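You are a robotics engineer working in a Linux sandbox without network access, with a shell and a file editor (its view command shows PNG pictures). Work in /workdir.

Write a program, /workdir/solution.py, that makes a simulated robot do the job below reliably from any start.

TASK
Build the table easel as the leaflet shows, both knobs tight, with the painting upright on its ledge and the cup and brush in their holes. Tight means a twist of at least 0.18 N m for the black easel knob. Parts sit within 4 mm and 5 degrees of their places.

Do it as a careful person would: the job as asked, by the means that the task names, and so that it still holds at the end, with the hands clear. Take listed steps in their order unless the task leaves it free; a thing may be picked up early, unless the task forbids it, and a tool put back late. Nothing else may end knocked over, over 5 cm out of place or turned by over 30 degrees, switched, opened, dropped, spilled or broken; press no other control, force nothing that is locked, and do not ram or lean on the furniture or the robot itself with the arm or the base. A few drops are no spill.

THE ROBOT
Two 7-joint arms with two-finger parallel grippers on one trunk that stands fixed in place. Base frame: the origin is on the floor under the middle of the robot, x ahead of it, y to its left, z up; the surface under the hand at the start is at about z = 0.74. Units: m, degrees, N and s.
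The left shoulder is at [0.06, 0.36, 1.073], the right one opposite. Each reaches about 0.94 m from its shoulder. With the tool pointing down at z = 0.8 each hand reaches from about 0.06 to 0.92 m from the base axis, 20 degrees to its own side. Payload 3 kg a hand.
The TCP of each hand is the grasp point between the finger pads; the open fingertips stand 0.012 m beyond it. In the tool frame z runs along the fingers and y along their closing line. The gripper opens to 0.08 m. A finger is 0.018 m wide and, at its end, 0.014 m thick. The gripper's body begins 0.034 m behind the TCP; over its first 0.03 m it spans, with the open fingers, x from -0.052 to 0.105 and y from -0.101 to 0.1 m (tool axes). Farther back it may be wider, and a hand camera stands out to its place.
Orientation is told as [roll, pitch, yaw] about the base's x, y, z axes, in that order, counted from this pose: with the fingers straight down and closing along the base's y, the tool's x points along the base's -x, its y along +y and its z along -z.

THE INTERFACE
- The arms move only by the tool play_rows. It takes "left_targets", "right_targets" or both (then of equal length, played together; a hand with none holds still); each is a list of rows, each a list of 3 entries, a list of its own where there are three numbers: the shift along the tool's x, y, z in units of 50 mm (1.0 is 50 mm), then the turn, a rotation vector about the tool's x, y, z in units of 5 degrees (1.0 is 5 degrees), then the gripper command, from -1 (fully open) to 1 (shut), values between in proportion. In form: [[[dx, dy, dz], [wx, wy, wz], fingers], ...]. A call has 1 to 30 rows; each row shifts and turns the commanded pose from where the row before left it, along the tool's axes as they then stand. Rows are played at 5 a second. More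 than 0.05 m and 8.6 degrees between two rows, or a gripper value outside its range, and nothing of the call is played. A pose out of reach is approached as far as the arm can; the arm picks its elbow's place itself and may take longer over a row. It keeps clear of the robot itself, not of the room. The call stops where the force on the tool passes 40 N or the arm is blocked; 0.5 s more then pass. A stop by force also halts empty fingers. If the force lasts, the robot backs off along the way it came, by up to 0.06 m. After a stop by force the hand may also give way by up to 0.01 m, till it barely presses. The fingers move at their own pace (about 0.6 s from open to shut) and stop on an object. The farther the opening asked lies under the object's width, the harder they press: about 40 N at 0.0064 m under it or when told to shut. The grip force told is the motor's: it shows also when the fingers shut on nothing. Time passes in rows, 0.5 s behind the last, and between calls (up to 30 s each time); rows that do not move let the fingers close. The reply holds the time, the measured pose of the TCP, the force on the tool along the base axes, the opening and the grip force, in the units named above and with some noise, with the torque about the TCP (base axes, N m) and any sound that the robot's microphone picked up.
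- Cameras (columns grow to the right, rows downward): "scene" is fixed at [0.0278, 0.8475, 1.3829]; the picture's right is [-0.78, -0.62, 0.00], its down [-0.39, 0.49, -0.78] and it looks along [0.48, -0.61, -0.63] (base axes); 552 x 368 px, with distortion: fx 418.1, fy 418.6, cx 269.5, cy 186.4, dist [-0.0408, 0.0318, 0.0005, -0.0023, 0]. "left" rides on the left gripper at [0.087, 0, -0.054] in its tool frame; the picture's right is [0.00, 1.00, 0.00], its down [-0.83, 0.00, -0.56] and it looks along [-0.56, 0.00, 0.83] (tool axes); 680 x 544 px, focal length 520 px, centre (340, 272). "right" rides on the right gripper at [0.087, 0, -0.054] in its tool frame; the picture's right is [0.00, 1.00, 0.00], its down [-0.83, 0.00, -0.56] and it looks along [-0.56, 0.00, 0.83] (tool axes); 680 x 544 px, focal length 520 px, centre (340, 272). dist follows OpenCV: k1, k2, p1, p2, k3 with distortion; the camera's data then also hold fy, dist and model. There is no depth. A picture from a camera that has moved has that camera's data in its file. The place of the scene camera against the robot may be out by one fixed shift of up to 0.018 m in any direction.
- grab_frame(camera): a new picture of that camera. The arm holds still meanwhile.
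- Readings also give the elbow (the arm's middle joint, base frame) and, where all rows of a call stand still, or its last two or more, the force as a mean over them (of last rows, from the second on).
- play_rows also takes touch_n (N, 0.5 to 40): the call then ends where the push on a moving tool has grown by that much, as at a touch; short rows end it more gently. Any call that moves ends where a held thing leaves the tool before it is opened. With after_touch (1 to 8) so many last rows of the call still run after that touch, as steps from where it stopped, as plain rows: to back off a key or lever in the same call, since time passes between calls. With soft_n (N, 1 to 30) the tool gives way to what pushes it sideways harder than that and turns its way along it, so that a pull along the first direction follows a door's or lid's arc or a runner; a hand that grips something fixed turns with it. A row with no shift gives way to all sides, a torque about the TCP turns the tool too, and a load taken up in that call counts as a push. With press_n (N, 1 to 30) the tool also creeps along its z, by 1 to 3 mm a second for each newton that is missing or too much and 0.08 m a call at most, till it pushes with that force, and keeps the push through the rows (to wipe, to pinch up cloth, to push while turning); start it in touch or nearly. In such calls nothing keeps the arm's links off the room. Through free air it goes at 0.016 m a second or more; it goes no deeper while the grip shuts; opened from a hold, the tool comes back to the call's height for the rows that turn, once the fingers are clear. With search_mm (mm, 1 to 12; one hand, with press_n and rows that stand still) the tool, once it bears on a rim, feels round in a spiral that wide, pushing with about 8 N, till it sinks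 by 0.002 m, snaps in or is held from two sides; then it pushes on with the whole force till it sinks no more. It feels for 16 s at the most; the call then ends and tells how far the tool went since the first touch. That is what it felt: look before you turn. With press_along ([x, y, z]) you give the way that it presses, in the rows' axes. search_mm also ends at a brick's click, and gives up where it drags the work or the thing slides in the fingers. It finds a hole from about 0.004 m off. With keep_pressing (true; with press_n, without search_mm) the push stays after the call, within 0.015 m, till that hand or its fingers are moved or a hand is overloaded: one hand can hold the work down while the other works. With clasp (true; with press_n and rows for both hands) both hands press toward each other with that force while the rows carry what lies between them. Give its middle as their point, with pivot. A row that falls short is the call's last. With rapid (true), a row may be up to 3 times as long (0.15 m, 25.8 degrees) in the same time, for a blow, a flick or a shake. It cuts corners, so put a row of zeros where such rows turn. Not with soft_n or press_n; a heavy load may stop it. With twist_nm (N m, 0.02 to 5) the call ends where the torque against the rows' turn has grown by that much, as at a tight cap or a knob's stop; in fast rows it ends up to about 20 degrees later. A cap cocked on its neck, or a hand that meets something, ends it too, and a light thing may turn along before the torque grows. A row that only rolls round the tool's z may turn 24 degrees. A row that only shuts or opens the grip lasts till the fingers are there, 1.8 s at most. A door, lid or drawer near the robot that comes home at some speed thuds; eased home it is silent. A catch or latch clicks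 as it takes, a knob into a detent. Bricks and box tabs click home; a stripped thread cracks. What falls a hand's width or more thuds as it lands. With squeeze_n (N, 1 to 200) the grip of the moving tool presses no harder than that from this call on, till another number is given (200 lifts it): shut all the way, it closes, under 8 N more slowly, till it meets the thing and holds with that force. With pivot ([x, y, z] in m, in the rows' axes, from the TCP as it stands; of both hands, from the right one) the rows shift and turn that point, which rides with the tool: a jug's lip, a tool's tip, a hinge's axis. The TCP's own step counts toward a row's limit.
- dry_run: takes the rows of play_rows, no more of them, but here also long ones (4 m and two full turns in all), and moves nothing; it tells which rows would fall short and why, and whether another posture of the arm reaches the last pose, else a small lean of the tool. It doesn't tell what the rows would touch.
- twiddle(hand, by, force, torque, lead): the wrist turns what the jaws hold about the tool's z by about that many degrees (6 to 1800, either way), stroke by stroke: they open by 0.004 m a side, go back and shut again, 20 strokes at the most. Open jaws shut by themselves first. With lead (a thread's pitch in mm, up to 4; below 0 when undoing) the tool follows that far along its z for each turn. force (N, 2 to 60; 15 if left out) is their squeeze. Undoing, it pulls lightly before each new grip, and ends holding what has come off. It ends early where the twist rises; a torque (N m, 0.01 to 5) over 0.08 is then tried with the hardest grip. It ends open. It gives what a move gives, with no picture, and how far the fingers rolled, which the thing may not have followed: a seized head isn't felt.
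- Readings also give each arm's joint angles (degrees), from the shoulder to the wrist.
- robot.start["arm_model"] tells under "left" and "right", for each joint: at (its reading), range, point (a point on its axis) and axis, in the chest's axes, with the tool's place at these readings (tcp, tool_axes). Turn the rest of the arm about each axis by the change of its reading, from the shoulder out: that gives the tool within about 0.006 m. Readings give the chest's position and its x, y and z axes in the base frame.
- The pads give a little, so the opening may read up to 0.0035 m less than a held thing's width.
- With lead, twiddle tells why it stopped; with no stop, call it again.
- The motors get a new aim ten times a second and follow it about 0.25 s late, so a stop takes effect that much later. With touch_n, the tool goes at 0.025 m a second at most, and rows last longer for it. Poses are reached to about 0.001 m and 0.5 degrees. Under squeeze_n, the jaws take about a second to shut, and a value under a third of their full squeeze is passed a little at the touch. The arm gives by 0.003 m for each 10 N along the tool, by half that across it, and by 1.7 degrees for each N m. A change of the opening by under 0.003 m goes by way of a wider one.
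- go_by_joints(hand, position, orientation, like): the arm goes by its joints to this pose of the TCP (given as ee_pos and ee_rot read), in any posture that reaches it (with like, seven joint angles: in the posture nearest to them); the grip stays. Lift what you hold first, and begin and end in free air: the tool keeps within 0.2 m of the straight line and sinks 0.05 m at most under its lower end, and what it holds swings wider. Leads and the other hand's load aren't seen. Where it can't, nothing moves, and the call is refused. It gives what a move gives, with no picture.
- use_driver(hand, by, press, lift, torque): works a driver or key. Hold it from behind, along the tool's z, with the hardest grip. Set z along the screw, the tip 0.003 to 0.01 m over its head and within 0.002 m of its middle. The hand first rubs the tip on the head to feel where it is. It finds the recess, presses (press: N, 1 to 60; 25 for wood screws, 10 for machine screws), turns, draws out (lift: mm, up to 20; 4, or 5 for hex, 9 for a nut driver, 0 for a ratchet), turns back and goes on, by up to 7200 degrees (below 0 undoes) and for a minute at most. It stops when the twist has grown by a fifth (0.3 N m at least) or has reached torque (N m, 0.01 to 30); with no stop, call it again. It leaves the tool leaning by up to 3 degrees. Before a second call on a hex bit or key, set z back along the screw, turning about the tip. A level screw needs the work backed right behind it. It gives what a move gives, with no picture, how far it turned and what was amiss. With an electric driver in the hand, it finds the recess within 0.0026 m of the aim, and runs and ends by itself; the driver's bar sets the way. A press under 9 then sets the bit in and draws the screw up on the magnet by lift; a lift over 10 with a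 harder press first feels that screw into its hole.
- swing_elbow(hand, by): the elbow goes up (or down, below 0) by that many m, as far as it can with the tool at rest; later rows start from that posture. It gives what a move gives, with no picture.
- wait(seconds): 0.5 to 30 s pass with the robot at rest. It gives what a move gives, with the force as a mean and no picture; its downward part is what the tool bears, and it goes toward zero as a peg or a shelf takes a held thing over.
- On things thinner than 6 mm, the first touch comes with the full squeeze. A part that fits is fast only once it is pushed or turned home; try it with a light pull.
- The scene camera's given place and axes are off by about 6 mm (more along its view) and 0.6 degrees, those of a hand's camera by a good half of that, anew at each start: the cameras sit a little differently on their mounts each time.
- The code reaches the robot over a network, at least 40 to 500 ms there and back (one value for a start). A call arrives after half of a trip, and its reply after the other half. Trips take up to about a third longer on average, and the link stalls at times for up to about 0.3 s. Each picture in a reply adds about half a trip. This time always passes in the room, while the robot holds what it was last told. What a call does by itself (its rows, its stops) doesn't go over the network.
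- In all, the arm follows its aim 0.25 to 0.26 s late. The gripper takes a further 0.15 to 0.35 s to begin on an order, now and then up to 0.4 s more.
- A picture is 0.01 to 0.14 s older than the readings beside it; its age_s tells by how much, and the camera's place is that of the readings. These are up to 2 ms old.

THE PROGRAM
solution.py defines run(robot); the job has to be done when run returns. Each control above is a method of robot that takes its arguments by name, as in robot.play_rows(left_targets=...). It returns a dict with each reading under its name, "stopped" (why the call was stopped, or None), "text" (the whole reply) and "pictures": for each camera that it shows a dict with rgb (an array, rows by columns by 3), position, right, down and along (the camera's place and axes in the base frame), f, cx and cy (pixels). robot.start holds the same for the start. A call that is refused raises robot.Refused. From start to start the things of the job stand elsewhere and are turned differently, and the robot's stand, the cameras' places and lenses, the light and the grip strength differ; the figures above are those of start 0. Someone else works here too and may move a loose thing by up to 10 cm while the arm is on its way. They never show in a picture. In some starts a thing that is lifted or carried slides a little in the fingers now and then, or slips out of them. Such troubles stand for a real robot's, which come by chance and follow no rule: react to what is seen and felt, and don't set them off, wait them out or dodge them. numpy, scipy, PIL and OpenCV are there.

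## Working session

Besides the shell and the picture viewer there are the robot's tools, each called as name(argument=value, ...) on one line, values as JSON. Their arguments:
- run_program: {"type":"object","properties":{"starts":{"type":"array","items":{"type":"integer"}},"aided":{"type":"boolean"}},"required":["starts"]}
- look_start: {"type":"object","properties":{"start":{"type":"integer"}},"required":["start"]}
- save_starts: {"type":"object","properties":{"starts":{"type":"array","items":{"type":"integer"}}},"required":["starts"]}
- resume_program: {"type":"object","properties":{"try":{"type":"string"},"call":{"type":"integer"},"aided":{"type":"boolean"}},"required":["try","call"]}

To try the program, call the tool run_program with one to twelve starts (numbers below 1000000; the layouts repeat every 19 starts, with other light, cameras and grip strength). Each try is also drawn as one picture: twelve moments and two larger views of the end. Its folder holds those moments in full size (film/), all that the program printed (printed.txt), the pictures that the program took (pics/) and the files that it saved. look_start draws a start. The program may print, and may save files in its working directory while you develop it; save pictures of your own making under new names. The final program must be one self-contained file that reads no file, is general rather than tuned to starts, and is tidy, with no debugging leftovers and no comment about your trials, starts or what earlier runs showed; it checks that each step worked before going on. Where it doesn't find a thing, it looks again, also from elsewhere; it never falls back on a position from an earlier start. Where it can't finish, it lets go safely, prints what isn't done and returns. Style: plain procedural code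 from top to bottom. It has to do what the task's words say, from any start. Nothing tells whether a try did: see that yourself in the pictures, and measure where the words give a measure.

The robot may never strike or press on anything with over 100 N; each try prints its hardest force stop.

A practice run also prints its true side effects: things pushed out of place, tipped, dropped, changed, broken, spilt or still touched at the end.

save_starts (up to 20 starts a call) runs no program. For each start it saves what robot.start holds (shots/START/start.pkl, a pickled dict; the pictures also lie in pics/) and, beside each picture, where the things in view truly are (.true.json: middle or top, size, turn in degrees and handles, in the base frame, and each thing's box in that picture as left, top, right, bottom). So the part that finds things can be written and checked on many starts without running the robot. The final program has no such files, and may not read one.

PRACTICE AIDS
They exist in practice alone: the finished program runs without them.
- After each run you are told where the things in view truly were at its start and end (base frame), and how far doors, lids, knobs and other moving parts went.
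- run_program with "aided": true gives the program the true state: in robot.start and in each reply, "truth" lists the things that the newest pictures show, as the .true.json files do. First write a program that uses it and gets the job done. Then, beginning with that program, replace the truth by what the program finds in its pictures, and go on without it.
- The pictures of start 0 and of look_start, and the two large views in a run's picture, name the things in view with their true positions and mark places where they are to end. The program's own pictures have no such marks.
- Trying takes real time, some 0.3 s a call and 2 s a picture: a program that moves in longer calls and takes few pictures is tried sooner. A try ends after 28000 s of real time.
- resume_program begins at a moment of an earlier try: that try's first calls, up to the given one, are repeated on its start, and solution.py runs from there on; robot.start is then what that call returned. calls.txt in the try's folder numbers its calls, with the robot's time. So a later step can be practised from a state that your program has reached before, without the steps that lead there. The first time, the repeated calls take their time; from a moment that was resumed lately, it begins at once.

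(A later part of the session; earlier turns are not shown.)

```bash
cd /workdir; cat src/70_see.py src/90_run.py
```

```text
# ---------------------------------------------------------------- measuring close up

SURVEY = {"left": [(0.42, 0.20), (0.70, 0.22), (0.68, 0.55), (0.42, 0.58)], "right": [(0.42, -0.05), (0.70, -0.05), (0.70, -0.36), (0.42, -0.38)]}
FIXTURES = ["base", "small_tray", "long_tray", "leaflet"]
FOUND = {kind: 0.3 if kind == "leaflet" else 0.4 for kind in RESTS}


def easel_names():
    return [name for name in state["poses"] if name == "base" or name in PLACES]


def parts_named(names):
    return [(kind_of(name), state["poses"][name]) for name in names]


def shown(parts, views, others):
    """How many edge points of some parts the views show."""
    return sum(len(visible_edges(view, parts, others)[0]) for view in views)


def information(view, parts, others, pivot):
    """How sharply a view would tell the six small moves of some parts about a pivot."""
    points, tangents = visible_edges(view, parts, others)
    _, _, gain, weight = edge_courses(view, points, tangents)
    rates = twist_rates(points, gain, pivot)
    return rates.T @ (rates * weight[:, None]) * min(1.0, 100 / max(weight.sum(), 1)) ** 0.5 / 4


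def viewpoints(hand, target, ranges, tilts):
    """Clear tool poses from which a hand's camera looks at a point, as (cost, pose), one for each place of the camera."""
    places = list(itertools.product(ranges, range(0, 360, 24), tilts))
    poses = np.array([eye_pose(hand, target, *place, roll) for place in places for roll in (0, 50, -50, 110, -110, 180)])
    fixed, skin = bodies_of(parts_now()), np.vstack([PALM_SKIN[::4], finger_points(opening(hand))[::5]])
    room = np.min([distances(fixed, carried(poses, skin), 0.04).min(1) - 0.01, arm_room(hand, poses, fixed, spine_now(other(hand)), 0.03),
                   distances(arm_bodies(other(hand)), carried(poses, skin), 0.08, False).min(1) - 0.05], axis=0)
    cost = np.where(room > 0.012, tilt_cost(poses) + 30 * (0.03 - room), np.inf).reshape(len(places), -1)
    return [(row.min(), poses[6 * k + row.argmin()]) for k, row in enumerate(cost) if np.isfinite(row.min())]


def watchful_look(hand):
    """Takes a picture, and makes sure that the easel, if it is in view, has not been moved."""
    view, easel, rest = look(hand), parts_named(easel_names()), parts_now(easel_names())
    if shown(easel, [view], rest) > 150:
        quality = fit(easel, [view], state["poses"]["base"], spread_of(3, 0.7), rest)[1]
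        print("    watch %.2f" % quality, view["id"]) if quality < 0.5 else 0  #DBG
        expect("base", quality > 0.42)
    return view


def survey_point(hand, spots, told_by, known, rates, enough, most):
    """Takes pictures from the most telling of the spots, until the doubt about what rates measure is small enough."""
    mate = arm_bodies(other(hand))
    spots = [(cost, spot, told_by(blank_view(hand, spot, opening(hand), mate))) for cost, spot in spots]
    doubt = lambda told: np.sqrt(np.einsum("ij,jk,ik->i", rates, np.linalg.inv(told), rates).max())
    views, fewest = [], max(0, len(spots) - 12)
    while len(spots) > fewest and len(views) < most and (not views or doubt(known) > enough):
        effort = [1 + 0.12 * cost + 0.4 * gap(spot, tool(hand))[0] + gap(spot, tool(hand))[1] / 800 for cost, spot, _ in spots]
        volume = [np.linalg.det(known + told) ** -0.1 * doubt(known + told) ** 0.5 for _, _, told in spots]
        _, spot, told = spots.pop(np.argmin(np.multiply(effort, volume)))
        if go(hand, spot):
            views.append(watchful_look(hand))
            known = known + told
            print("    view", views[-1]["id"], len(spots), "doubt %.2f" % (doubt(known) / MM))  #DBG
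    return views


def corner_rates(corners, pivot, way):
    """How points move across a way with the six small moves about a pivot; along the way counts for less."""
    return np.vstack([twist_rates(corners, np.tile(axis * (1 - 0.6 * abs(axis @ way)), (len(corners), 1)), pivot) for axis in align(Z, -way).T])


def look_at(hand, name):
    """Takes close pictures of a lying part and refines its pose."""
    kind, pose = kind_of(name), state["poses"][name]
    pivot, others, spread = pivot_of(kind, pose), parts_now([name]), spread_of([3, 3, 2], 3)
    size = np.ptp(SHAPES[kind]["corners"], axis=0).max()
    spots = viewpoints(hand, pivot[:3, 3], (0.2 + 0.4 * size, 0.38), (20, 40))
    views = survey_point(hand, spots, lambda view: information(view, [(kind, pose)], others, pivot), np.diag(spread ** -2),
                         corner_rates(apply(pose, SHAPES[kind]["corners"]), pivot, -Z), 0.0, 2)
    if not views:
        return
    state["poses"][name], quality = refined(kind, pose, views, spread, others, True)
    print("    look_at", name, "%.2f" % quality, p6(inverse(pivot) @ state["poses"][name] @ inverse(pose) @ pivot))  #DBG
    note_fit(views)  #DBG
    expect(name, quality > 0.55)


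def expect(name, seen):
    if not seen:
        state["missing"].add(name)
        raise RuntimeError(f"the {kind_of(name)} is not where it was")


def overview():
    """Pictures of the whole table from above."""
    views = []
    for hand, side in zip(HANDS, (1, -1)):
        park(other(hand))
        for x, y in SURVEY[hand]:
            if go(hand, eye_pose(hand, np.array([x, y, state["table"]]), 0.58, yaw_of((x - 0.06, y - side * 0.36)) - side * 160, 0)):
                views.append(look(hand))
    return views


def views_round(point):
    """Pictures of a spot on the table from three sides."""
    hand = "left" if point[1] > 0.1 else "right"
    hand = other(hand) if hand in state["held"] else hand
    park(other(hand))
    spots, views = viewpoints(hand, np.array([*point[:2], state["table"]]), (0.45,), (22,)), []
    while spots and len(views) < 3:
        eyes = [(spot @ state["bracket"][hand])[:3, 3] for _, spot in spots]
        apart = [min([0.25] + [np.linalg.norm(eye - view["given"][:3, 3]) for view in views]) for eye in eyes]
        _, spot = spots.pop(np.argmax(np.array(apart) - [0.03 * cost for cost, _ in spots]))
        if go(hand, spot):
            views.append(look(hand))
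    return views


def find(name):
    """Looks for a thing that has fallen or been moved: round its last place, then all over the table."""
    last = state["poses"][name]
    for wide in (False, True):
        views = overview() if wide else views_round(apply(last, SHAPES[kind_of(name)]["middle"]))
        pose, value = search(name, views, fallen=True) if views else (None, 0)
        print("    find", name, "%.2f" % value, None if pose is None else p6(pose), tz(kind_of(name)))  #DBG
        if value > FOUND[kind_of(name)]:
            for part in easel_names() if name == "base" else [name]:
                state["poses"][part] = pose @ inverse(last) @ state["poses"][part]
            state["missing"].remove(name)
            note_fit(views)  #DBG
            return
    if name in FIXTURES and name != "leaflet":
        raise RuntimeError(f"the {kind_of(name)} is not to be found")


def lead_points(goal):
    """The corners of a part that go in first, in its own frame."""
    corners = SHAPES[kind_of(goal)]["corners"]
    ahead = corners @ PLACES[goal]["pose"][:3, :3].T @ PLACES[goal]["way"]
    return corners[ahead > ahead.max() - 3 * MM]


def easel_views(hand, name, goal, pose, enough):
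    """The pictures that best show a part against the easel."""
    part, easel, rest = [(kind_of(name), pose)], parts_named(set(easel_names()) - {name}), parts_now(easel_names() + [name])
    lead, way = apply(pose, lead_points(goal)), state["poses"]["base"][:3, :3] @ PLACES[goal]["way"]
    pivot = frame(lead.mean(0))

    def told_by(view):
        of_part = information(view, part, easel + rest, pivot)
        of_easel = information(view, easel, part + rest, pivot) + np.diag(spread_of(1.5, 0.4) ** -2)
        return of_part - of_part @ np.linalg.solve(of_part + of_easel, of_part)

    spots = viewpoints(hand, pivot[:3, 3], (0.24, 0.32, 0.43), (30, 48, 62, 74))
    return survey_point(hand, spots, told_by, np.diag(spread_of(3, 2) ** -2), corner_rates(lead, pivot, way), enough, 3)


def anchor(views, point, name=None):
    """Follows the easel if it has been shifted, then sets each view's camera right by it, round a point of interest."""
    names = [known for known in easel_names() if known != name]
    rest, middle = parts_now(names), frame(apply(state["poses"]["base"], SHAPES["base"]["middle"]))
    views = [view for view in views if shown(parts_named(names), [view], rest) > 60]
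    if not views:
        return
    move, quality = fit(parts_named(names), views, middle, spread_of([3, 3, 0.01], [0.01, 0.01, 1.5]), rest, play=True)
    print("    easel %.2f" % quality) if quality < 0.55 else 0  #DBG
    expect("base", quality > 0.4)
    state["poses"].update({known: move @ state["poses"][known] for known in names})
    for view in views:
        slip, share = fit(parts_named(names), [view], frame(point), spread_of(1.5, 0.4), rest)
        view["given"] = inverse(slip) @ view["given"]
        print("    anchor", view["id"], "%.2f %.2f" % (quality, share), p6(inverse(middle) @ move @ middle)[[0, 1, 5]], p6(inverse(frame(point)) @ slip @ frame(point)))  #DBG


def refit(name, views, spread):
    """Refines the pose of a part of the easel; tells how well it matched."""
    pose = state["poses"][name]
    move, quality = fit([(kind_of(name), pose)], views, pose, spread, parts_now([name]), play=True)
    state["poses"][name] = move @ pose
    print("    refit", name, "%.2f" % quality, p6(inverse(state["poses"]["base"] @ PLACES[name]["pose"]) @ move @ pose))  #DBG
    return quality


def fit_load(hand, views):
    """Refines how the part sits in a hand; only if it does not match near there may it have slid or tipped far."""
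    name, pose = state["held"][hand][0], load_pose(hand)
    kind, others, best = kind_of(name), parts_now([name]), -1.0
    firm = [0.4, 1, 0.4] if kind in ("brace", "peg", "cup") else [1, 1, 1.2]
    slides = [(0, 0, 1.5)] + list(itertools.product((0, 7, -7, 14, -14, 22, -22), (0, 8 * MM), [4]))
    for tip, sink, doubt in slides:
        slide = shifted(tool(hand) @ frame(rotation=turn(Y, tip)), -sink * Z) @ inverse(tool(hand))
        spread = spread_of([doubt, 1.3, doubt], np.multiply(firm, (1, doubt, 1)))
        move, quality = fit([(kind, slide @ pose)], views, tool(hand), spread, others, play=True)
        if quality > best + 0.1:
            best, state["held"][hand] = quality, (name, inverse(tool(hand)) @ move @ slide @ pose)
        print("    slide", tip, sink, "%.2f" % quality) if best <= 0.75 or doubt > 2 else 0  #DBG
        if best > 0.75 or shown([(kind, pose)], views, others) < 60:
            break
    print("    load", name, "%.2f" % best, p6(inverse(tool(hand)) @ load_pose(hand) @ inverse(pose) @ tool(hand)), *[shown([(kind, pose)], [view], others) for view in views])  #DBG


def measure_load(hand, goal):
    """Measures with both hands' cameras how the part sits in a hand and how its guides stand."""
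    name, pose = state["held"][hand][0], load_pose(hand)
    true_load(hand, goal)  #DBG
    views = easel_views(other(hand), name, goal, pose, 0.3 * MM) + [look(hand)]
    anchor(views, apply(pose, lead_points(goal)).mean(0), name)
    for guide in PLACES[goal]["on"]:
        refit(guide, views, spread_of([0.4, 0.4, 0.01], [0.6, 0.6, 1.5]))
    fit_load(hand, views)
    true_load(hand, goal)  #DBG
    note_fit(views)  #DBG


def measure_knob(hand, goal):
    """Finds the stud from two sides, and the knob above it, with the camera of the hand that holds the knob.
    The knob is midway between the fingers, which sets the camera right."""
    name, guide, side = state["held"][hand][0], PLACES[goal]["on"][0], 1 if hand == "left" else -1
    views = [look(hand)]
    travel(hand, min(spun(hand, 80), spun(hand, -80), key=lambda pose: abs(side * (wrist_roll(hand, pose)[1] - EASY_POSTURE[6]) - 50)))
    views.append(look(hand))
    fits = [fit([("knob", load_pose(hand))], views[1:], tool(hand), spread, parts_now([name]))
            for spread in (spread_of([1.5, 1, 1], 0.3), spread_of([5, 1, 4], [0.3, 8, 0.3]))]
    held = inverse(tool(hand)) @ fits[int(fits[1][1] > fits[0][1] + 0.1)][0] @ load_pose(hand)
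    print("    load", name, "%.2f %.2f" % (fits[0][1], fits[1][1]), p6(held @ inverse(state["held"][hand][1])))  #DBG
    aside = Y * apply(held, SHAPES["knob"]["middle"])[1]
    state["held"][hand] = name, shifted(held, -aside)
    for view in views:
        view["given"] = shifted(view["given"], -view["tool"][:3, :3] @ aside)
    pose = state["poses"][guide]
    move, quality = fit([("stud", pose)], views, pose, spread_of([0.01, 0.01, 1], [0.7, 0.7, 0.01]), parts_now([guide]))
    if quality < 0.3:
        anchor(views, load_pose(hand)[:3, 3], name)
        raise RuntimeError("the stud is not where it was")
    state["poses"][guide] = move @ pose
    print("    stud", "%.2f" % quality, p6(inverse(state["poses"]["base"] @ PLACES[guide]["pose"]) @ move @ pose))  #DBG
    true_load(hand, goal)  #DBG
    note_fit(views)  #DBG


# ---------------------------------------------------------------- the job

KIT = FIXTURES + ["ledge", "rail", "upright 1", "upright 2", "slat 1", "slat 2", "slat 3", "painting",
                  "brace 1", "brace 2", "peg 1", "peg 2", "brush", "cup", "knob 1", "knob 2"]


def calibrate(views):
    """Fits the cameras' mounts, and the base, to pictures of the base."""
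    for _ in range(2):
        base = state["poses"]["base"]
        base = state["poses"]["base"] = frame((*base[:2, 3], state["table"]), turn(Z, yaw_of(base[:3, 0])))
        move, _ = fit([("base", base)], views, pivot_of("base", base), spread_of([3, 3, 0.01], [0.01, 0.01, 1]),
                         parts_now(["base"]), calibrate=True, search=False)
        state["poses"]["base"] = move @ base
    print("    mounts", *[p6(state["mount"][hand]) for hand in HANDS], p6(state["poses"]["base"]))  #DBG


def survey():
    for hand in HANDS:
        nudge(hand, Z * (1.2 - tool(hand)[2, 3]), 0.045)
    views = overview()
    state["top"] = table_top(views)
    for name in KIT:
        boxed = kind_of(name) in ("slat", "painting", "brace", "peg", "brush")
        pose, value = search(name, views, apply(state["poses"]["small_tray"], SHAPES["small_tray"]["corners"]) if boxed else None)
        state["poses"][name] = frame((0.55, 0.1, 0)) if pose is None else pose
        print("   ", name, "%.2f" % value, p6(state["poses"][name])) if value < 0.5 else 0  #DBG
        if value < FOUND[kind_of(name)]:
            state["missing"].add(name)
            if name in FIXTURES:
                find(name)
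        if name == "base":
            calibrate(views)
    for view in views:
        del view["shares"]
    for hand in HANDS[::-1]:
        park(other(hand))
        spots = viewpoints(hand, apply(state["poses"]["base"], SHAPES["base"]["middle"]), (0.3,), (15, 45))
        seen = [view["tool"] for view in views if view["hand"] == hand]
        while spots and len(seen) < 8:
            _, spot = spots.pop(np.argmax([min(gap(spot, pose)[1] for pose in seen) - 25 * cost for cost, spot in spots]))
            if go(hand, spot):
                seen.append(spot)
                views.append(look(hand))
    calibrate(views)
    for name in KIT[1:]:
        kind = kind_of(name)
        state["poses"][name], _ = refined(kind, state["poses"][name], views, spread_of(2, [*RESTS[kind][0]["loose"], 1.5]), parts_now([name]))
    print(*["%s %s" % (name, p6(pose)) for name, pose in state["poses"].items()], sep="\n", file=open("survey.txt", "w"))  #DBG


def take(names, planner):
    """Looks closely at the part that a planner chooses and picks it up; returns the hand, its next station and the spot to set it down."""
    _, name, hand, *_ = planner(names)
    park(other(hand))
    look_at(hand, name)
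    cost, name, hand, grip, start, end, spot = planner([name])
    if not np.isfinite(cost):
        raise RuntimeError(f"no grip suits the {kind_of(name)}")
    print("  plan %.1f" % cost, name, hand, p6(grip["tool"]), "relay" if spot is not None else "", "drop %.0f" % (end[3] / MM))  #DBG
    park(other(hand))
    pick(hand, name, grip, start)
    return hand, end, spot


def clear_away(name):
    if np.isfinite(plan_aside([name])[0]):
        hand, station, spot = take([name], plan_aside)
        put_down(hand, spot, station)


def make_room():
    """Slides the base where things stand too close to work behind it, and lays aside the parts that the easel would shut in."""
    for _ in range(3):
        push = best_push()
        if push is None:
            break
        print("  push", push[0], push[2] / MM, push[3])  #DBG
        for name in push[3]:
            clear_away(name)
        push_base(*push[:3])
    for name in ["ledge", "rail"] + small_things():
        if name not in state["missing"] and crowded(name):
            clear_away(name)


def fetch(goal):
    """Takes up a part for a place, in a grip that suits the place; returns the hand and its station there."""
    kind = kind_of(goal)
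    for hand in list(state["held"]):
        station = end_stations(goal, [grip_now(hand)])[hand][0]
        if np.isfinite(station[0]):
            return hand, station
        set_aside(hand)
    for _ in range(4):
        names = [name for name in state["poses"] if kind_of(name) == kind and name not in PLACES and name not in state["missing"]]
        if not names:
            raise RuntimeError(f"no {kind} is to be found")
        hand, station, spot = take(names, lambda some: plan(some, goal))
        if spot is None:
            return hand, station
        put_down(hand, spot, station)
        checkpoint("relay " + goal)  #DBG
    raise RuntimeError(f"no grip takes the {kind} to its place")


def back_off():
    """After a mishap: opens the empty hands a little and takes both out of the way."""
    for hand in set(HANDS) - set(state["held"]):
        set_grip(hand, min(0.08, opening(hand) + 0.01))
    for hand in sorted(HANDS, key=lambda hand: hand in state["held"]) * 2:
        if gap(parked(hand), state["aim"][hand])[0] > 0.01 and not go(hand, parked(hand)):
            nudge(hand, 0.04 * Z, 0.004, touch_n=8)
    for hand in HANDS:
        park(hand)


def take_step(goal):
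    """Puts one part in its place, and starts over after a mishap; tells whether it is done."""
    for attempt in range(7):
        state["margin"] = max(1, 4 - attempt) * MM
        try:
            for name in sorted(state["missing"]):
                if kind_of(name) in ("base", kind_of(goal)) or goal == "base":
                    find(name)
            if goal == "base":
                for hand in list(state["held"]):
                    set_aside(hand)
                make_room()
                checkpoint("done base")  #DBG
                return True
            if goal not in state["poses"]:
                hand, station = fetch(goal)
                (fit_knob if kind_of(goal) == "knob" else fit_part)(hand, goal, station)
                state["worker"] = hand
            elif kind_of(goal) == "peg" and press_peg(goal):
                checkpoint("pressed " + goal)  #DBG
                return True
            check_seat(state["worker"], goal)
            checkpoint("done " + goal)  #DBG
            return True
        except (RuntimeError, state["robot"].Refused) as trouble:
            print(f"{goal}: {trouble}")
            checkpoint("trouble")  #DBG
            DBG["troubles"] = DBG.get("troubles", []) + [str(trouble)]  #DBG
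            if DBG["troubles"][-4:] == [str(trouble)] * 4 or DBG["troubles"][-2:] == [str(trouble)] * 2 and "to be found" in str(trouble): return False  #DBG
            if "not go in" not in str(trouble) and "not catch" not in str(trouble):
                back_off()
    return False


def run(robot):
    start_up(robot)
    steps = ["base"]
    for goal in PLACES:
        steps += [goal] + ["peg left", "peg right"] * (kind_of(goal) in ("knob", "cup"))
    try:
        survey()
        checkpoint("survey")  #DBG
        steps[1:3] = sorted(steps[1:3], key=lambda goal: -(state["poses"]["base"] @ PLACES[goal]["pose"])[:2, 3] @ (1, 0.5))
        skipped = []  #DBG
        while steps and (take_step(steps[0]) or kind_of(steps[0]) in ("brace", "slat", "knob", "painting", "brush", "cup") and not dev_skip(steps[0], skipped)):  #DBG
            steps.pop(0)  #DBG
        steps = steps + skipped  #DBG
        while steps and take_step(steps[0]):  #FINAL
            steps.pop(0)
        for hand in list(state["held"]):
            set_aside(hand)
        back_off()
    except (RuntimeError, robot.Refused) as trouble:
        print("Stopped:", trouble)
    print("Not done: " + ", ".join(dict.fromkeys(steps)) if steps else "The easel is built.")
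```

```bash
cd /workdir; cat src/80_work.py
```

```text
# ---------------------------------------------------------------- handling the parts

def pick(hand, name, grip, station):
    """Grips a part and lifts it; where the fingertips have to go near to the ground, they feel for it first."""
    _, at, width, _ = station
    set_grip(hand, width)
    travel(hand, shifted(at, 0.04 * Z))
    settle(hand, shifted(at, 0.04 * Z), MM)
    views, others = [look(hand)], parts_now([name])
    pose, quality = refined(kind_of(name), state["poses"][name], views, spread_of(1.5, 1.5), others, True)
    print("    last look %.2f" % quality, (apply(pose, SHAPES[kind_of(name)]["middle"]) - apply(state["poses"][name], SHAPES[kind_of(name)]["middle"])) / MM)  #DBG
    expect(name, quality > 0.4 or shown(parts_named([name]), views, others) < 50)
    if nudge(hand, -0.034 * Z, 0.004, touch_n=5):
        nudge(hand, 0.05 * Z, 0.008)
        expect(name, False)
    depths = np.arange(0, 6, 0.25) * MM
    blocked = finger_room(np.array([shifted(at, -depth * Z) for depth in depths]), width, bodies_of(parts_now([name]))) < 0
    spare = depths[blocked.argmax()]
    if feel(hand, (at[2, 3] - tool(hand)[2, 3] - blocked.any() * (spare + 3 * MM)) * Z, 3):
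        at = shifted(at, np.clip(tool(hand)[2, 3] + max(spare, MM) - at[2, 3], -3 * MM, 3 * MM) * Z)
    for rise in (0, 1.3 * MM, 2.6 * MM):
        settle(hand, shifted(at, rise * Z), 0.8 * MM)
        set_grip(hand, 0)
        print("    pick", name, "width %.1f" % (opening(hand) / MM), p6(inverse(at) @ tool(hand)), "dz %.1f" % ((at - station[1])[2, 3] / MM), spare / MM)  #DBG
        if opening(hand) < grip["width"] + 2.5 * MM:
            break
        set_grip(hand, width)
    if not -3.5 * MM < opening(hand) - grip["width"] < 2.5 * MM:
        set_grip(hand, width)
        nudge(hand, 0.05 * Z, 0.008)
        expect(name, False)
    state["bite"][hand] = opening(hand)
    held = inverse(tool(hand)) @ shifted(state["poses"].pop(name), (at - station[1])[:3, 3])
    held = held if gap(held, inverse(grip["tool"]))[1] < 8 else inverse(grip["tool"])
    state["held"][hand] = name, shifted(held, -Y * (held @ grip["tool"])[1, 3])
    nudge(hand, 0.04 * Z, 0.008)


def release(hand, name, width, out):
    """Lets the part, which is known by this name from now on, settle between the fingers; then opens them and draws back."""
    state["poses"][name] = tool(hand) @ state["held"].pop(hand)[1]
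    set_grip(hand, min(width, opening(hand) + 4.5 * MM))
    set_grip(hand, width)
    nudge(hand, out, 0.01)


def put_down(hand, spot, station):
    name, grip = state["held"][hand]
    at = nearest_spin(name, spot, station[1] @ grip) @ inverse(grip)
    travel(hand, shifted(at, 0.02 * Z))
    settle(hand, shifted(at, 0.02 * Z), MM)
    nudge(hand, -0.014 * Z, 0.004, touch_n=3) or feel(hand, -0.012 * Z, 2, 0.6 * MM)
    print("    put_down", name, p6(inverse(at) @ tool(hand)))  #DBG
    release(hand, name, station[2], 0.05 * Z)
    state["poses"][name] = set_level(name, state["poses"][name])
    state["poses"][name][2, 3] = spot[2, 3]


def set_aside(hand):
    """Lays the part in a hand down in a free spot."""
    name, grip = state["held"][hand][0], grip_now(hand)
    attitudes = [lying["rotation"] for lying in RESTS[kind_of(name)][:kind_of(name) not in ("brush", "painting")]] + FALLEN[kind_of(name)]
    for attitude in attitudes:
        options = [(stations(kind_of(name), spot, [grip], bodies_of(parts_now([name])), Z, [0.024])[hand][0], spot) for spot in resting_spots(name, attitude, True)]
        station, spot = min(options, key=lambda option: option[0][0], default=((np.inf,), None))
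        if np.isfinite(station[0]):
            return put_down(hand, spot, station)
    nudge(hand, (state["table"] - tool(hand)[2, 3]) * Z, 0.004, touch_n=3)
    release(hand, name, min(0.08, opening(hand) + 0.02), 0.05 * Z)
    state["missing"].add(name)


def push_base(hand, start, shift):
    """Slides the base with two open fingers, and looks where it has got to."""
    way = unit(shift)
    park(other(hand))
    set_grip(hand, 0.08)
    travel(hand, shifted(start, 0.04 * Z - 0.008 * way))
    settle(hand, shifted(start, 0.04 * Z - 0.008 * way), MM)
    landed = nudge(hand, -0.04 * Z, 0.004, touch_n=5)
    if not landed:
        nudge(hand, shift + 0.008 * way, 0.004, touch_n=28)
        status("pushed", hand)  #DBG
        shift = way * max(0, way @ (tool(hand) - start)[:3, 3])
        state["poses"].update({name: shifted(state["poses"][name], shift) for name in easel_names()})
        nudge(hand, -0.006 * way, 0.003)
    nudge(hand, 0.05 * Z, 0.01)
    expect("base", not landed)
    middle = apply(state["poses"]["base"], SHAPES["base"]["middle"])
    anchor(views_round(middle), middle)


def nearest_spin(name, pose, now):
    """Of the poses that are the same for a symmetric part, the one nearest to another."""
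    count = SPINS.get(kind_of(name), 1)
    angle = yaw_of(pose[:3, :3].T @ now[:3, 0])
    return pose @ frame(rotation=turn(Z, angle if count > 2 else 180 * round(angle / 180) * (count - 1)))


def guide_moves(goal):
    """For each upright that guides a part, the move from its place on the base to where it stands."""
    return [state["poses"][guide] @ inverse(PLACES[guide]["pose"]) for guide in PLACES[goal]["on"]] or [state["poses"]["base"]]


def gate_of(goal):
    """The pose at which a part enters its place, as its guides stand, and the way in."""
    place, moves = PLACES[goal], guide_moves(goal)
    gate = shifted(place["pose"], -place["way"] * place["entry"])
    if len(moves) == 1:
        return moves[0] @ gate, moves[0][:3, :3] @ place["way"]
    ends = [apply(move @ gate, end) for move, end in zip(moves, ENDS)]
    return frame(np.mean(ends, axis=0), turn(Z, yaw_of(ends[1] - ends[0]))), -Z


def mouths_of(goal):
    """The poses from which a part enters. One that spans both uprights goes in aslant, one end after the other;
    the first end then draws its upright along."""
    (gate, way), moves = gate_of(goal), guide_moves(goal)
    if len(moves) == 1:
        return [gate]
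    aslant, nominal = gate @ frame(rotation=turn(Y, -2.4)), shifted(PLACES[goal]["pose"], PLACES[goal]["entry"] * Z)
    shifts = [apply(move @ nominal, end) - apply(aslant, end) for move, end in zip(moves, ENDS)]
    return [shifted(aslant, shift - (kind_of(goal) == "slat") * gate[:3, 0] * (gate[:3, 0] @ shift)) for shift in shifts]


def hold_at(hand, goal, pose, within=0.45 * MM):
    """Brings the part in a hand to a pose close by, minding most the end that goes in first."""
    grip = state["held"][hand][1]
    settle(hand, nearest_spin(goal, pose, load_pose(hand)) @ inverse(grip), within, apply(grip, lead_points(goal)))


def bring(hand, goal, station):
    """Carries the part to just before its place, with a look from above the easel, and measures how it sits in the hand."""
    grip, (gate, way) = state["held"][hand][1], gate_of(goal)
    hover = shifted(nearest_spin(goal, gate, station[1] @ grip), state["poses"]["base"][:3, :3] @ PLACES[goal]["hover"])
    top = max(apply(pose, SHAPES[kind]["corners"])[:, 2].max() for kind, pose in parts_named(easel_names()))
    rise = top + 0.025 - apply(hover, SHAPES[kind_of(goal)]["corners"])[:, 2].min()
    if go(hand, shifted(hover, max(rise, 0.01) * Z) @ inverse(grip)):
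        watchful_look(hand)
    travel(hand, hover @ inverse(grip))
    (measure_knob if kind_of(goal) == "knob" else measure_load)(hand, goal)
    park(other(hand))


KNOB_TWIST, PITCH, STROKE, KNOB_STROKES = 0.35, 1.2 * MM, 270, 7
HEXAGON = circle(1, 6)[[0, 3, 1, 4, 2, 5]]
HOPS = np.vstack([(0, 0), 1.2 * HEXAGON[:, ::-1], 2.2 * HEXAGON, 4.2 * HEXAGON[:2], 3.3 * HEXAGON[:, ::-1]]) * MM
# The ways (degrees, in the base's axes) in which a part may lean to find its hole, and how far (mm) it starts from the hole's edge.
LEANS = {"upright": (list(itertools.product((7, -7), repeat=2)), 5), "brace": ([(8, 6), (-8, 6)], 3.5),
         "brush": (circle(10, 8), 3), "cup": (circle(6, 8), 4)}


def depth_of(hand, goal):
    gate, way = gate_of(goal)
    return (load_pose(hand)[:3, 3] - gate[:3, 3]) @ way


def draw_together(hand, goal, mouth):
    """The ledge's weight spreads the uprights: the rail, on one stud, pushes them along until they resist.
    Returns the pose at which its other hole is then over the other stud."""
    along = state["poses"]["base"][:3, 0]
    hold_at(hand, goal, shifted(mouth, 2 * MM * Z), 0.8 * MM)
    feel(hand, 0.013 * along, 2)
    status("drawn", hand)  #DBG
    return shifted(mouth, along * ((load_pose(hand) - mouth)[:3, 3] @ along - 2.5 * MM))


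def push_home(hand, goal):
    """Pushes a part on with a yielding hand, harder each time; tells whether it has reached its place."""
    for force in (5, 5, 8, 11):
        before = depth_of(hand, goal)
        press(hand, [state["aim"][hand]] * 10, gate_of(goal)[1], force, soft_n=2)
        status("pushed %d" % force, hand)  #DBG
        left = PLACES[goal]["entry"] - depth_of(hand, goal)
        if left < MM or depth_of(hand, goal) < before + MM and not 3.5 * MM < left < PLACES[goal]["entry"] - 4 * MM:
            break
    return left < 3.5 * MM


def lean_in(hand, goal):
    """Leans the part, slides its lowest corner into the corner of the hole and stands it up; tells whether it went home."""
    (leans, inset), base, grip = LEANS[kind_of(goal)], state["poses"]["base"][:3, :3], state["held"][hand][1]
    gate, lead, options = nearest_spin(goal, gate_of(goal)[0], load_pose(hand)), lead_points(goal), []
    for lean in [base @ (*lean, 0) for lean in leans]:
        corner = lead[(apply(gate, lead) @ lean).argmax()]
        about, slide = frame(apply(gate, corner)), unit(lean) * inset * MM
        start = shifted(about @ frame(rotation=turn(np.cross(Z, lean), 1)) @ inverse(about) @ gate, 2 * MM * Z - slide) @ inverse(grip)
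        room = room_along(hand, [shifted(start, by) for by in (0 * Z, 2 * slide - 0.008 * Z)], loaded=False).min()
        options.append((room - 0.002 * tilt_cost(start), start, corner, slide))
    options.sort(key=lambda option: -option[0])
    print("    leans", *["%.1f" % (option[0] / MM) for option in options])  #DBG
    for wider, (_, start, corner, slide) in zip((1, 1.2, 1.6), [option for k, option in enumerate(options) if k == 0 or option[0] > 0] * 3):
        start, slide = shifted(start, slide - wider * slide), wider * slide
        move(hand, shifted(start, 0.005 * Z + slide / 2), 0.01, 3)
        settle(hand, start, 0.8 * MM, apply(grip, corner[None]))
        feel(hand, -0.008 * Z, 1.5)
        status("touch", hand)  #DBG
        press(hand, line(hand, state["aim"][hand], shifted(state["aim"][hand], 2 * slide), 0.8 * MM), -Z, 2)
        upright = shifted(gate, apply(load_pose(hand), corner) - apply(gate, corner)) @ inverse(grip)
        press(hand, line(hand, state["aim"][hand], upright, 2 * MM, 1.5), -Z, 2, soft_n=2)
        status("stood", hand)  #DBG
        if push_home(hand, goal):
            return True
        nudge(hand, Z * (depth_of(hand, goal) + 0.008), 3 * MM)
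    return False


def hop_in(hand, goal):
    """Feels the part into its place, with small hops where it lands on the rim; tells whether it went in."""
    way = gate_of(goal)[1]
    across = state["poses"]["base"][:3, :3] @ align(-Z, PLACES[goal]["way"])[:, :2]
    for end, mouth in enumerate(mouths_of(goal)):
        if end and kind_of(goal) == "rail":
            mouth = draw_together(hand, goal, mouth)
        for hop in HOPS:
            hold_at(hand, goal, shifted(mouth, across @ hop - way * 2 * MM))
            feel(hand, way * 7.5 * MM, 1.5)
            status("hop %s" % (hop / MM), hand)  #DBG
            if (load_pose(hand) - mouth)[:3, 3] @ way > 3 * MM:
                break
            nudge(hand, -way * 2.5 * MM, 2 * MM)
        else:
            return False
    return True


def slide_home(hand, goal, short):
    """Slides the entered part on, to its place or to short of it; tells whether it got there or may be left to drop."""
    gate, way = gate_of(goal)
    left = lambda: PLACES[goal]["entry"] - depth_of(hand, goal)
    if kind_of(goal) == "rail":
        gate = shifted(state["poses"]["base"] @ PLACES[goal]["pose"], -way * PLACES[goal]["entry"])
    for _ in range(3):
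        if len(PLACES[goal]["on"]) == 2:
            hold_at(hand, goal, shifted(gate, way * depth_of(hand, goal)), 0.8 * MM)
        if left() > short + 6 * MM:
            nudge(hand, way * (left() - short - 4 * MM), 2.5 * MM, touch_n=4)
            status("slide", hand)  #DBG
        elif not feel(hand, way * (left() - short + 3 * MM * (short == 0)), 4) or left() < short + 2.5 * MM:
            break
    status("home", hand)  #DBG
    return left() < short + 2.5 * MM and kind_of(goal) != "peg" or PLACES[goal]["drop"] > 0 or push_home(hand, goal)


def press_peg(goal):
    """Pushes a peg home with shut fingertips, since the ledge works it outward when the easel rocks; tells whether it felt home."""
    seat, way = seat_of(goal, state["poses"][goal]), gate_of(goal)[1]
    found = stations("peg", seat, PEG_PUSHES, bodies_of(parts_now([goal])), -way, [0], 0.02)
    (cost, at, _, _), hand = min(((row, hand) for hand in HANDS for row in found[hand]), key=lambda option: option[0][0])
    print("    press_peg", goal, hand, "%.1f" % cost)  #DBG
    if not np.isfinite(cost):
        return False
    park(other(hand))
    set_grip(hand, 0)
    travel(hand, shifted(at, -0.022 * way))
    settle(hand, shifted(at, -0.022 * way), MM)
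    left = lambda: (at - tool(hand))[:3, 3] @ way
    for force in (3, 5):
        felt = feel(hand, way * (left() + 6 * MM), force)
        status("peg left %.1f" % (left() / MM), hand)  #DBG
        if left() < 1.5 * MM:
            break
    home = felt and -5 * MM < left() < 3 * MM
    nudge(hand, -way * (0.015 - left()), 0.005)
    true_state(goal)  #DBG
    if home:
        state["poses"][goal] = seat
    return home


def weight_on(hand):
    return -call("wait", seconds=1.0)[hand + "_mean force"][2]


def catch_thread(hand, goal):
    """Sets the knob on its stud and turns it a little; tells whether a light pull shows that the thread has caught."""
    gate, free = gate_of(goal)[0], weight_on(hand)
    for hop in HOPS[:13]:
        hold_at(hand, goal, shifted(gate, 1.3 * tool(hand)[:3, :2] @ hop[::-1] + 3 * MM * Z), 0.6 * MM)
        feel(hand, -7 * MM * Z, 2)
        status("stud %s" % (hop / MM), hand)  #DBG
        press(hand, [spun(hand, -angle) for angle in range(0, 105, 8)], -Z, 3, soft_n=1.5)
        status("turned", hand)  #DBG
        nudge(hand, 3.5 * MM * Z, MM)
        if weight_on(hand) > free + 0.7:
            feel(hand, -5 * MM * Z, 3)
            return True
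        nudge(hand, 2 * MM * Z, MM)
        move(hand, spun(hand, 104))
    nudge(hand, 0.008 * Z)
    return False


def rolled(hand, degrees):
    """Poses that roll the tool about its own axis."""
    count = int(abs(degrees) / 23) + 1
    return [state["aim"][hand] @ frame(rotation=turn(Z, degrees * (k + 1) / count)) for k in range(count)]


def run_down(hand):
    """Runs the caught knob down most of its thread, in long strokes with a light grip."""
    sense = np.sign(arm_chain(hand, joints(hand)[None])[1][0, 6] @ tool(hand)[:3, 2])
    for _ in range(KNOB_STROKES):
        back = rolled(hand, sense * (EASY_POSTURE[6] - joints(hand)[6]) - STROKE / 2)
        if set_grip(hand, 0.036, back + [shifted(back[-1], -PITCH * STROKE / 360 * Z)]) or set_grip(hand, 0.0245, rolled(hand, STROKE)):
            raise RuntimeError("the hand was stopped while it turned the knob")
        status("stroke %s %s" % (joints(hand)[6], tz("knob")), hand)  #DBG
    set_grip(hand, 0.036, rolled(hand, -STROKE / 2))


def tighten(hand):
    """Turns the knob on until a new grip no longer moves it before the twist has risen; tells whether it is tight."""
    for _ in range(8):
        reply = call("twiddle", hand=hand, by=1800, lead=PITCH / MM, torque=KNOB_TWIST, force=40)
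        state["aim"][hand] = tool(hand)
        status("twiddle %s %s" % (reply["fingers rolled"], reply["stopped"]), hand)  #DBG
        if "torque asked for" in (reply["stopped"] or "") and abs(reply["fingers rolled"]) < 20:
            return True
    return False


def fit_knob(hand, goal, station):
    bring(hand, goal, station)
    if not catch_thread(hand, goal):
        raise RuntimeError("the knob does not catch on its stud")
    centre = load_pose(hand)[:3, 3]
    release(hand, goal, 0.042, 0 * Z)
    settle(hand, posed(centre + 0.016 * Z, spin_and_lean(tool(hand))[0]), MM)
    checkpoint("caught")  #DBG
    run_down(hand)
    tight = tighten(hand)
    set_grip(hand, 0.045)
    nudge(hand, 0.03 * Z, 0.01)
    state["poses"][goal] = guide_moves(goal)[0] @ PLACES[goal]["pose"]
    if not tight:
        raise RuntimeError("the knob does not get tight")


def fit_part(hand, goal, station):
    bring(hand, goal, station)
    way = gate_of(goal)[1]
    if not (lean_in(hand, goal) if kind_of(goal) in LEANS else hop_in(hand, goal) and slide_home(hand, goal, station[3])):
        nudge(hand, -way * max(0, depth_of(hand, goal) + 0.01), 3 * MM)
        raise RuntimeError(f"the {kind_of(goal)} does not go in")
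    release(hand, goal, station[2], -way * (depth_of(hand, goal) + 0.012))
    state["poses"][goal] = state["poses"][goal] @ PLACES[goal]["tips"]


def seat_of(goal, near):
    """Where a part belongs as the easel stands, turned like a pose near it."""
    moves, place = guide_moves(goal), PLACES[goal]
    return nearest_spin(goal, (moves[0] if len(moves) == 1 else state["poses"]["base"]) @ place["pose"] @ place["tips"], near)


def misfit(goal, pose):
    """How far (m) and by what angle (degrees) a pose is off a part's seat."""
    seat, middle = seat_of(goal, pose), SHAPES[kind_of(goal)]["middle"]
    return np.linalg.norm(apply(pose, middle) - apply(seat, middle)), gap(pose, seat)[1]


def check_seat(hand, goal):
    """Looks whether a part sits in its place, in doubt with both hands' cameras; if not, it counts as loose again."""
    kind, way, seat = kind_of(goal), gate_of(goal)[1], seat_of(goal, state["poses"][goal])
    short = (seat - state["poses"][goal])[:3, 3] @ way
    starts = [seat, shifted(state["poses"][goal], way * short)] + [shifted(state["poses"][goal], way * part) for part in np.arange(0, short - 0.003, 0.006)]
    state["poses"][goal], views, quality = starts[1], [], 0.0
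    spread = spread_of([1.5, 1.5, 0.5], 0.5) if kind == "knob" else spread_of(1.5, 1.5)
    for eye in (hand, other(hand)):
        park(other(eye))
        fresh = easel_views(eye, goal, goal, seat, 0.8 * MM)
        anchor(fresh, apply(seat, lead_points(goal)).mean(0), goal)
        views += fresh
        if views:
            fits = [(fit([(kind, start)], views, start, spread, parts_now([goal]), play=True), start) for start in starts]
            (move, quality), start = max(fits, key=lambda found: found[0][1] + 0.1 * (misfit(goal, found[0][0] @ found[1])[0] < 5 * MM))
            state["poses"][goal] = move @ start
            distance, angle = misfit(goal, move @ start)
            note_fit(views)  #DBG
            true_state(goal)  #DBG
            print("    seat %.1f mm %.1f deg" % (distance / MM, angle), *["%.2f" % found[0][1] for found in fits], p6(inverse(seat) @ move @ start))  #DBG
            if quality > 0.5 and distance < 5 * MM and angle < 6:
                break
    else:
        if views and not (kind == "peg" and press_peg(goal)):
            state["poses"][goal + " astray"] = state["poses"].pop(goal)
            expect(goal + " astray", quality > 0.7)
            raise RuntimeError(f"the {kind} does not sit in its place")
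    state["poses"][goal][2, 3] = seat[2, 3]
```

```bash
cd /workdir; cat src/30_fit.py src/32_colour.py
```

```text
# ---------------------------------------------------------------- fitting a model to pictures

LIGHT_STEPS = 15


def given_pose(picture):
    axes = np.column_stack([picture["right"], picture["down"], picture["along"]])
    return frame(picture["position"], Rotation.from_matrix(axes).as_matrix())


def blank_view(hand, pose, width, mate):
    """The view of a hand's camera at a tool pose; mate is the other arm's bodies."""
    picture = state["lens"][hand]
    return {"hand": hand, "given": pose @ state["bracket"][hand], "tool": pose, "f": picture["f"],
            "centre": np.array([picture["cx"], picture["cy"]]) - 0.5, "size": np.shape(picture["rgb"])[1::-1], "opening": width,
            "screens": [(pose @ finger, FINGER, 1.5 * MM) for finger in finger_poses(width)] + [(*body, 3 * MM) for body in mate]}


def tool_pose(reply, hand):
    angles = Rotation.from_euler("xyz", reply[hand + "_ee_rot"], degrees=True).as_matrix()
    return frame(reply[hand + "_ee_pos"], angles @ DOWN)


def camera_of(view):
    return view["given"] @ state["mount"][view["hand"]]


def project(view, points):
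    local = apply(inverse(camera_of(view)), points)
    return local[..., :2] / np.maximum(local[..., 2:], 1e-4) * view["f"] + view["centre"], local


def in_picture(view, pixels, local, border=3):
    return (local[..., 2] > 0.02) & (pixels > border).all(-1) & (pixels + border < view["size"]).all(-1)


def hidden(eye, points, bodies):
    """Which points are hidden from the eye by (pose, pieces, growth) bodies."""
    blocked = np.zeros(len(points), bool)
    for pose, pieces, growth in bodies:
        back = inverse(pose)
        start = apply(back, eye)
        rays = apply(back, points) - start
        length = np.linalg.norm(rays, axis=1)
        for piece in pieces:
            offset = piece["middle"] - start
            near = offset @ offset - (rays @ offset / length) ** 2 < (piece["radius"] + abs(growth)) ** 2
            near = np.nonzero(near & ~blocked)[0]
            if len(near):
                normals = piece["planes"][:, :3]
                rate = rays[near] @ normals.T
                cross = (growth - normals @ start - piece["planes"][:, 3]) / np.where(rate == 0, 1e-12, rate)
                enter = np.maximum(np.where(rate < 0, cross, 0).max(1), 0)
                blocked[near] = enter < np.minimum(np.where(rate >= 0, cross, 1).min(1), 1)
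    return blocked


def visible_edges(view, parts, others):
    """Edge points and tangents (base frame) of (kind, pose) parts that this view shows."""
    eye = camera_of(view)[:3, 3]
    points, tangents, spacing = [], [], []
    for kind, pose in parts:
        model = SHAPES[kind]
        points.append(apply(pose, model["points"]))
        tangents.append(model["tangents"] @ pose[:3, :3].T)
        if len(model["flanks"]):
            local = apply(inverse(pose), eye)
            facing = unit(local * (1, 1, 0))
            axis, radius = model["flanks"][:, :3], model["flanks"][:, 3:]
            sine = np.minimum(radius / max(np.hypot(*local[:2]), 1e-6), 1)
            for side in (-1, 1):
                spoke = sine * facing + side * np.sqrt(1 - sine ** 2) * np.cross(Z, facing)
                points.append(apply(pose, axis + radius * spoke)[sine[:, 0] < 0.9])
                tangents.append(np.tile(pose[:3, 2], (len(points[-1]), 1)))
    points, tangents = np.vstack(points), np.vstack(tangents)
    keep = in_picture(view, *project(view, points)) & (np.abs((unit(points - eye) * tangents).sum(1)) < 0.985)
    points, tangents = points[keep], tangents[keep]
    bodies = [(pose, SHAPES[kind]["solids"], -0.15 * MM) for kind, pose in list(parts) + list(others)]
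    keep = ~hidden(eye, points, bodies + view["screens"])
    return points[keep], tangents[keep]


def edge_courses(view, points, tangents):
    """For edge points: pixel, direction in the picture, pixels moved across the edge per metre, and weight."""
    pixels, local = project(view, points)
    ahead = project(view, points + tangents * 0.5 * MM)[0] - pixels
    across = unit(ahead)[:, ::-1] * (1, -1)
    gain = np.column_stack([across, -(across * local[:, :2]).sum(1) / local[:, 2]]) * (view["f"] / local[:, 2:])
    return pixels, unit(ahead), gain @ camera_of(view)[:3, :3].T, np.minimum(1, np.linalg.norm(ahead, axis=1))


def light_of(rgb):
    """A picture's light, on the scale on which blur spreads an edge evenly to both sides."""
    return (LIGHT_STEPS * cv2.GaussianBlur((rgb + np.float32(10)) ** 1.5, (0, 0), 0.7)).astype(np.uint16)


def steepness(tones):
    slope = tones[:, 2:] - tones[:, :-2]
    grey = slope.mean(-1, keepdims=True)
    return np.sqrt(grey[..., 0] ** 2 + 3 * ((slope - grey) ** 2).sum(-1))


def edge_profiles(view, pixels, along, reach):
    """The light across each edge point at half-pixel steps."""
    across = along[:, ::-1] * (1, -1)
    steps = np.arange(-2 * reach - 1, 2 * reach + 2) / 2
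    light = 0
    for offset in (-1.5, 0, 1.5):
        grid = (pixels[:, None] + steps[:, None] * across[:, None] + offset * along[:, None]).astype(np.float32)
        light = light + cv2.remap(view["light"], grid, None, cv2.INTER_LINEAR, borderMode=cv2.BORDER_REPLICATE) / np.float32(3 * LIGHT_STEPS)
    return light


def edge_peaks(light):
    """Sub-pixel places and strengths of the steps in each profile."""
    slope, contrast = steepness(light), steepness(np.cbrt(light))[:, 1:-1]
    left, middle, right = slope[:, :-2], slope[:, 1:-1], slope[:, 2:]
    is_peak = (middle >= left) & (middle > right) & (contrast > 0.07)
    fine = 0.5 * (left - right) / np.minimum(left - 2 * middle + right, -1e-6)
    places = (np.arange(middle.shape[1]) - (middle.shape[1] - 1) / 2 + np.clip(fine, -1, 1)) / 2
    return places, np.where(is_peak, contrast ** 2 / (contrast ** 2 + 0.25 ** 2), 0)


def twist_rates(points, gain, pivot):
    local, gain = apply(inverse(pivot), points), gain @ pivot[:3, :3]
    return np.hstack([gain, np.cross(local, gain)])


def best_start(contrast, rates, weight, spread):
    """Searches the whole prior for the move that puts the edge points on the most contrast."""
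    rng = np.random.default_rng(0)
    pick = rng.permutation(len(rates))[:350]
    score = (contrast[pick] / (contrast[pick] + 0.4) * weight[pick, None]).astype(np.float32)
    rates, middle = rates[pick], (contrast.shape[1] - 1) / 2
    steps = np.vstack([np.zeros(6), rng.normal(size=(2500, 6)) * spread])
    for blur in (4.0, 2.5, 1.5, 1.0, 0.7):
        soft = cv2.GaussianBlur(score, (0, 0), sigmaX=blur, sigmaY=0.01)
        soft[:, [0, -1]] = 0
        index = np.clip(steps @ rates.T * 2 + middle + 0.5, 0, 2 * middle).astype(int)
        value = soft[np.arange(len(pick)), index].sum(1) / weight[pick].sum() - 0.004 * ((steps / spread) ** 2).sum(1)
        best = steps[np.argsort(-value)[:40]]
        scatter = np.linalg.inv(rates.T @ rates / len(pick) / (0.35 * blur) ** 2 + np.diag(4 / spread ** 2))
        steps = np.vstack([best, np.repeat(best, 25, 0) + rng.normal(size=(1000, 6)) @ np.linalg.cholesky(scatter).T])
    return best[0]


def spread_of(shift_mm, turn_degrees):
    return np.r_[np.ones(3) * shift_mm * MM, np.radians(np.ones(3) * turn_degrees)]


def fit(parts, views, pivot, spread, others=(), calibrate=False, search=True, play=False):
    """Moves rigidly joined (kind, pose) parts until their edges lie on those in the views.

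    spread is how far they may be off, along and about the pivot's axes. With calibrate the cameras' mounts are fitted too.
    With play each view may be a little off by itself, most of all in depth: rounded edges make a thing look small.
    Returns the move (base frame) and the share of edge points that match.
    """
    step, views = np.zeros(6), [dict(view) for view in views]
    hands = [hand for hand in HANDS if calibrate and any(view["hand"] == hand for view in views)]
    middle = np.mean([apply(pose, SHAPES[kind]["middle"]) for kind, pose in parts], axis=0)
    rays = [middle - camera_of(view)[:3, 3] for view in views if play]
    sights, slips = [frame(middle, align(Z, unit(ray))) for ray in rays], np.zeros((len(rays), 6))
    prior = np.concatenate([spread] + [spread_of(4, 0.5)] * len(hands) + [spread_of([0.6, 0.6, 20 * np.linalg.norm(ray)], 0.2) for ray in rays])
    stages = [None] * search + [8.0, 5.0, 3.0] * calibrate + [4.0] * play + [2.0, 1.2, 0.8]
    for scale in stages:
        move = pivot @ small_move(step) @ inverse(pivot)
        placed = [(kind, move @ pose) for kind, pose in parts]
        reach = 36 if scale is None else int(2.5 * scale + 3)
        light, rates, weight = [], [], []
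        for index, view in enumerate(views):
            points, tangents = visible_edges(view, placed, others)
            if len(points):
                pixels, along, gain, share = edge_courses(view, points, tangents)
                mounts = [-twist_rates(points, gain, camera_of(view)) * (hand == view["hand"]) for hand in hands]
                light.append(edge_profiles(view, pixels, along, reach))
                plays = [twist_rates(points, gain, sight) * (k == index) for k, sight in enumerate(sights)]
                rates.append(np.hstack([twist_rates(points, gain, shifted(pivot, pivot[:3, :3] @ step[:3]))] + mounts + plays))
                weight.append(share)
        if sum(map(len, weight)) < 12:
            return np.eye(4), 0.0
        light, rates, weight = np.vstack(light), np.vstack(rates), np.concatenate(weight)
        if scale is None:
            step = best_start(steepness(np.cbrt(light)), rates[:, :6], weight, spread)
            continue
        places, strength = edge_peaks(light)
        mounts = [np.r_[state["mount"][hand][:3, 3], turn_between(np.eye(4), state["mount"][hand])] for hand in hands]
        so_far, change = np.concatenate([step, *mounts, *slips]), np.zeros(len(prior))
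        for _ in range(8):
            miss = places - (rates @ change)[:, None]
            match = strength * np.exp(-0.5 * (miss / scale) ** 2)
            chosen = np.arange(len(miss)), match.argmax(1)
            trust = match[chosen] * weight / max(1.0, 0.5 * scale) ** 2 * min(1.0, 300 / weight.sum()) ** 0.5
            normal = rates.T @ (rates * trust[:, None]) + np.diag(prior ** -2)
            change = np.linalg.solve(normal, rates.T @ (trust * places[chosen]) - so_far / prior ** 2)
        step = np.r_[step[:3] + change[:3], (Rotation.from_rotvec(change[3:6]) * Rotation.from_rotvec(step[3:])).as_rotvec()]
        for hand, extra in zip(hands, change[6:].reshape(-1, 6)):
            state["mount"][hand] = state["mount"][hand] @ small_move(extra)
        for view, sight, slip, extra in zip(views, sights, slips, change[6:].reshape(-1, 6)):
            view["given"] = sight @ small_move(-extra) @ inverse(sight) @ view["given"]
            slip += extra
    return pivot @ small_move(step) @ inverse(pivot), (weight * (match[chosen] > 0.2)).sum() / weight.sum()



# ---------------------------------------------------------------- colours and maps

# Red over green, blue over green and lightness (logarithms), each counted from the table's colour, and their spreads.
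COLOURS = {
    "table": ((0, 0, -0.1), (0.035, 0.035, 0.45)),
    "grey": ((0.11, 0.12, -0.28), (0.045, 0.04, 0.22)),
    "black": ((0.13, 0.10, -0.95), (0.07, 0.06, 0.3)),
    "pale": ((0.33, -0.26, 0.0), (0.09, 0.09, 0.35)),
    "dark": ((0.42, -0.08, -0.62), (0.09, 0.08, 0.3)),
    "red": ((1.05, 0.0, -0.45), (0.25, 0.12, 0.35)),
    "teal": ((-0.6, 0.1, -0.65), (0.3, 0.1, 0.5)),
    "purple": ((0.6, 0.8, -0.6), (0.25, 0.27, 0.35)),
    "white": ((0.12, 0.07, 0.35), (0.05, 0.06, 0.18)),
    "paint": ((0.2, -0.85, -0.15), (0.4, 0.28, 0.35)),
}
CELL = 2 * MM
MAP_CORNER = np.array([0.16, -0.70])
MAP_SIZE = (820, 430)


def colour_shares(view):
    """For each colour, how surely each pixel has it (0 to 255)."""
    if "shares" not in view:
        logs = np.log(cv2.GaussianBlur(view["rgb"].astype(np.float32), (0, 0), 0.8) + 5)
        tints = np.dstack([logs[..., 0] - logs[..., 1], logs[..., 2] - logs[..., 1], logs.mean(-1)])
        sample = tints[::6, ::6].reshape(-1, 3)
        sample = sample[(sample[:, 2] > 3.9) & (sample[:, 1] - sample[:, 0] > -0.3)]
        greenness = -sample[:, :2].sum(1)
        table = np.median(sample[greenness > np.percentile(greenness, 90)], axis=0)
        for _ in range(4):
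            table = np.median(sample[np.linalg.norm(sample[:, :2] - table[:2], axis=1) < 0.06], axis=0)
        tints -= table
        odds = {name: np.exp(-0.5 * (((tints - np.float32(mean)) / np.float32(spread)) ** 2).sum(-1)) for name, (mean, spread) in COLOURS.items()}
        total = sum(odds.values()) + 2e-4
        shares = {name: value / total for name, value in odds.items()}
        dimmer = cv2.morphologyEx(cv2.GaussianBlur(tints[..., 2], (0, 0), 1.5), cv2.MORPH_BLACKHAT, np.ones((61, 61), np.uint8))
        shares["dim"] = (shares["grey"] + shares["black"]) * np.clip(dimmer / 0.45, 0, 1)
        view["shares"] = {name: (255 * share).astype(np.uint8) for name, share in shares.items()}
    return view["shares"]


def open_pixels(view):
    """Which pixels are not covered by the hand's own fingers."""
    free = np.ones(view["rgb"].shape[:2], np.uint8)
    for pose, pieces, _ in view["screens"][:2]:
        outline = cv2.convexHull(project(view, apply(pose, np.vstack([piece["corners"] for piece in pieces])))[0].astype(np.int32))
        cv2.fillConvexPoly(free, outline, 0)
        cv2.polylines(free, [outline], True, 0, 60)
    return free


def colour_map(views, colours, height):
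    """A plan of one level: the share of the views that see one of the colours there (rows: x, columns: y)."""
    total, count = np.zeros((2, *MAP_SIZE[::-1]), np.float32)
    for view in views:
        pixels, local = project(view, np.array([(*MAP_CORNER + CELL * np.array(step), height) for step in ((0, 1), (1, 0), (0, 0))]))
        lens = np.array([[view["f"], 0, view["centre"][0]], [0, view["f"], view["centre"][1]], [0, 0, 1]])
        warp = lens @ (local - np.array([[1], [1], [0]]) * local[2]).T
        ahead = warp[2, 0] * np.arange(MAP_SIZE[0]) + warp[2, 1] * np.arange(MAP_SIZE[1])[:, None] + warp[2, 2] > 0
        flat = lambda layer: cv2.warpPerspective(layer, warp, MAP_SIZE, flags=cv2.INTER_LINEAR | cv2.WARP_INVERSE_MAP) * ahead
        free = open_pixels(view)
        total += flat(sum(colour_shares(view)[name] for name in colours) * free)
        count += flat(255 * free)
    return total / np.maximum(count, 128)
```

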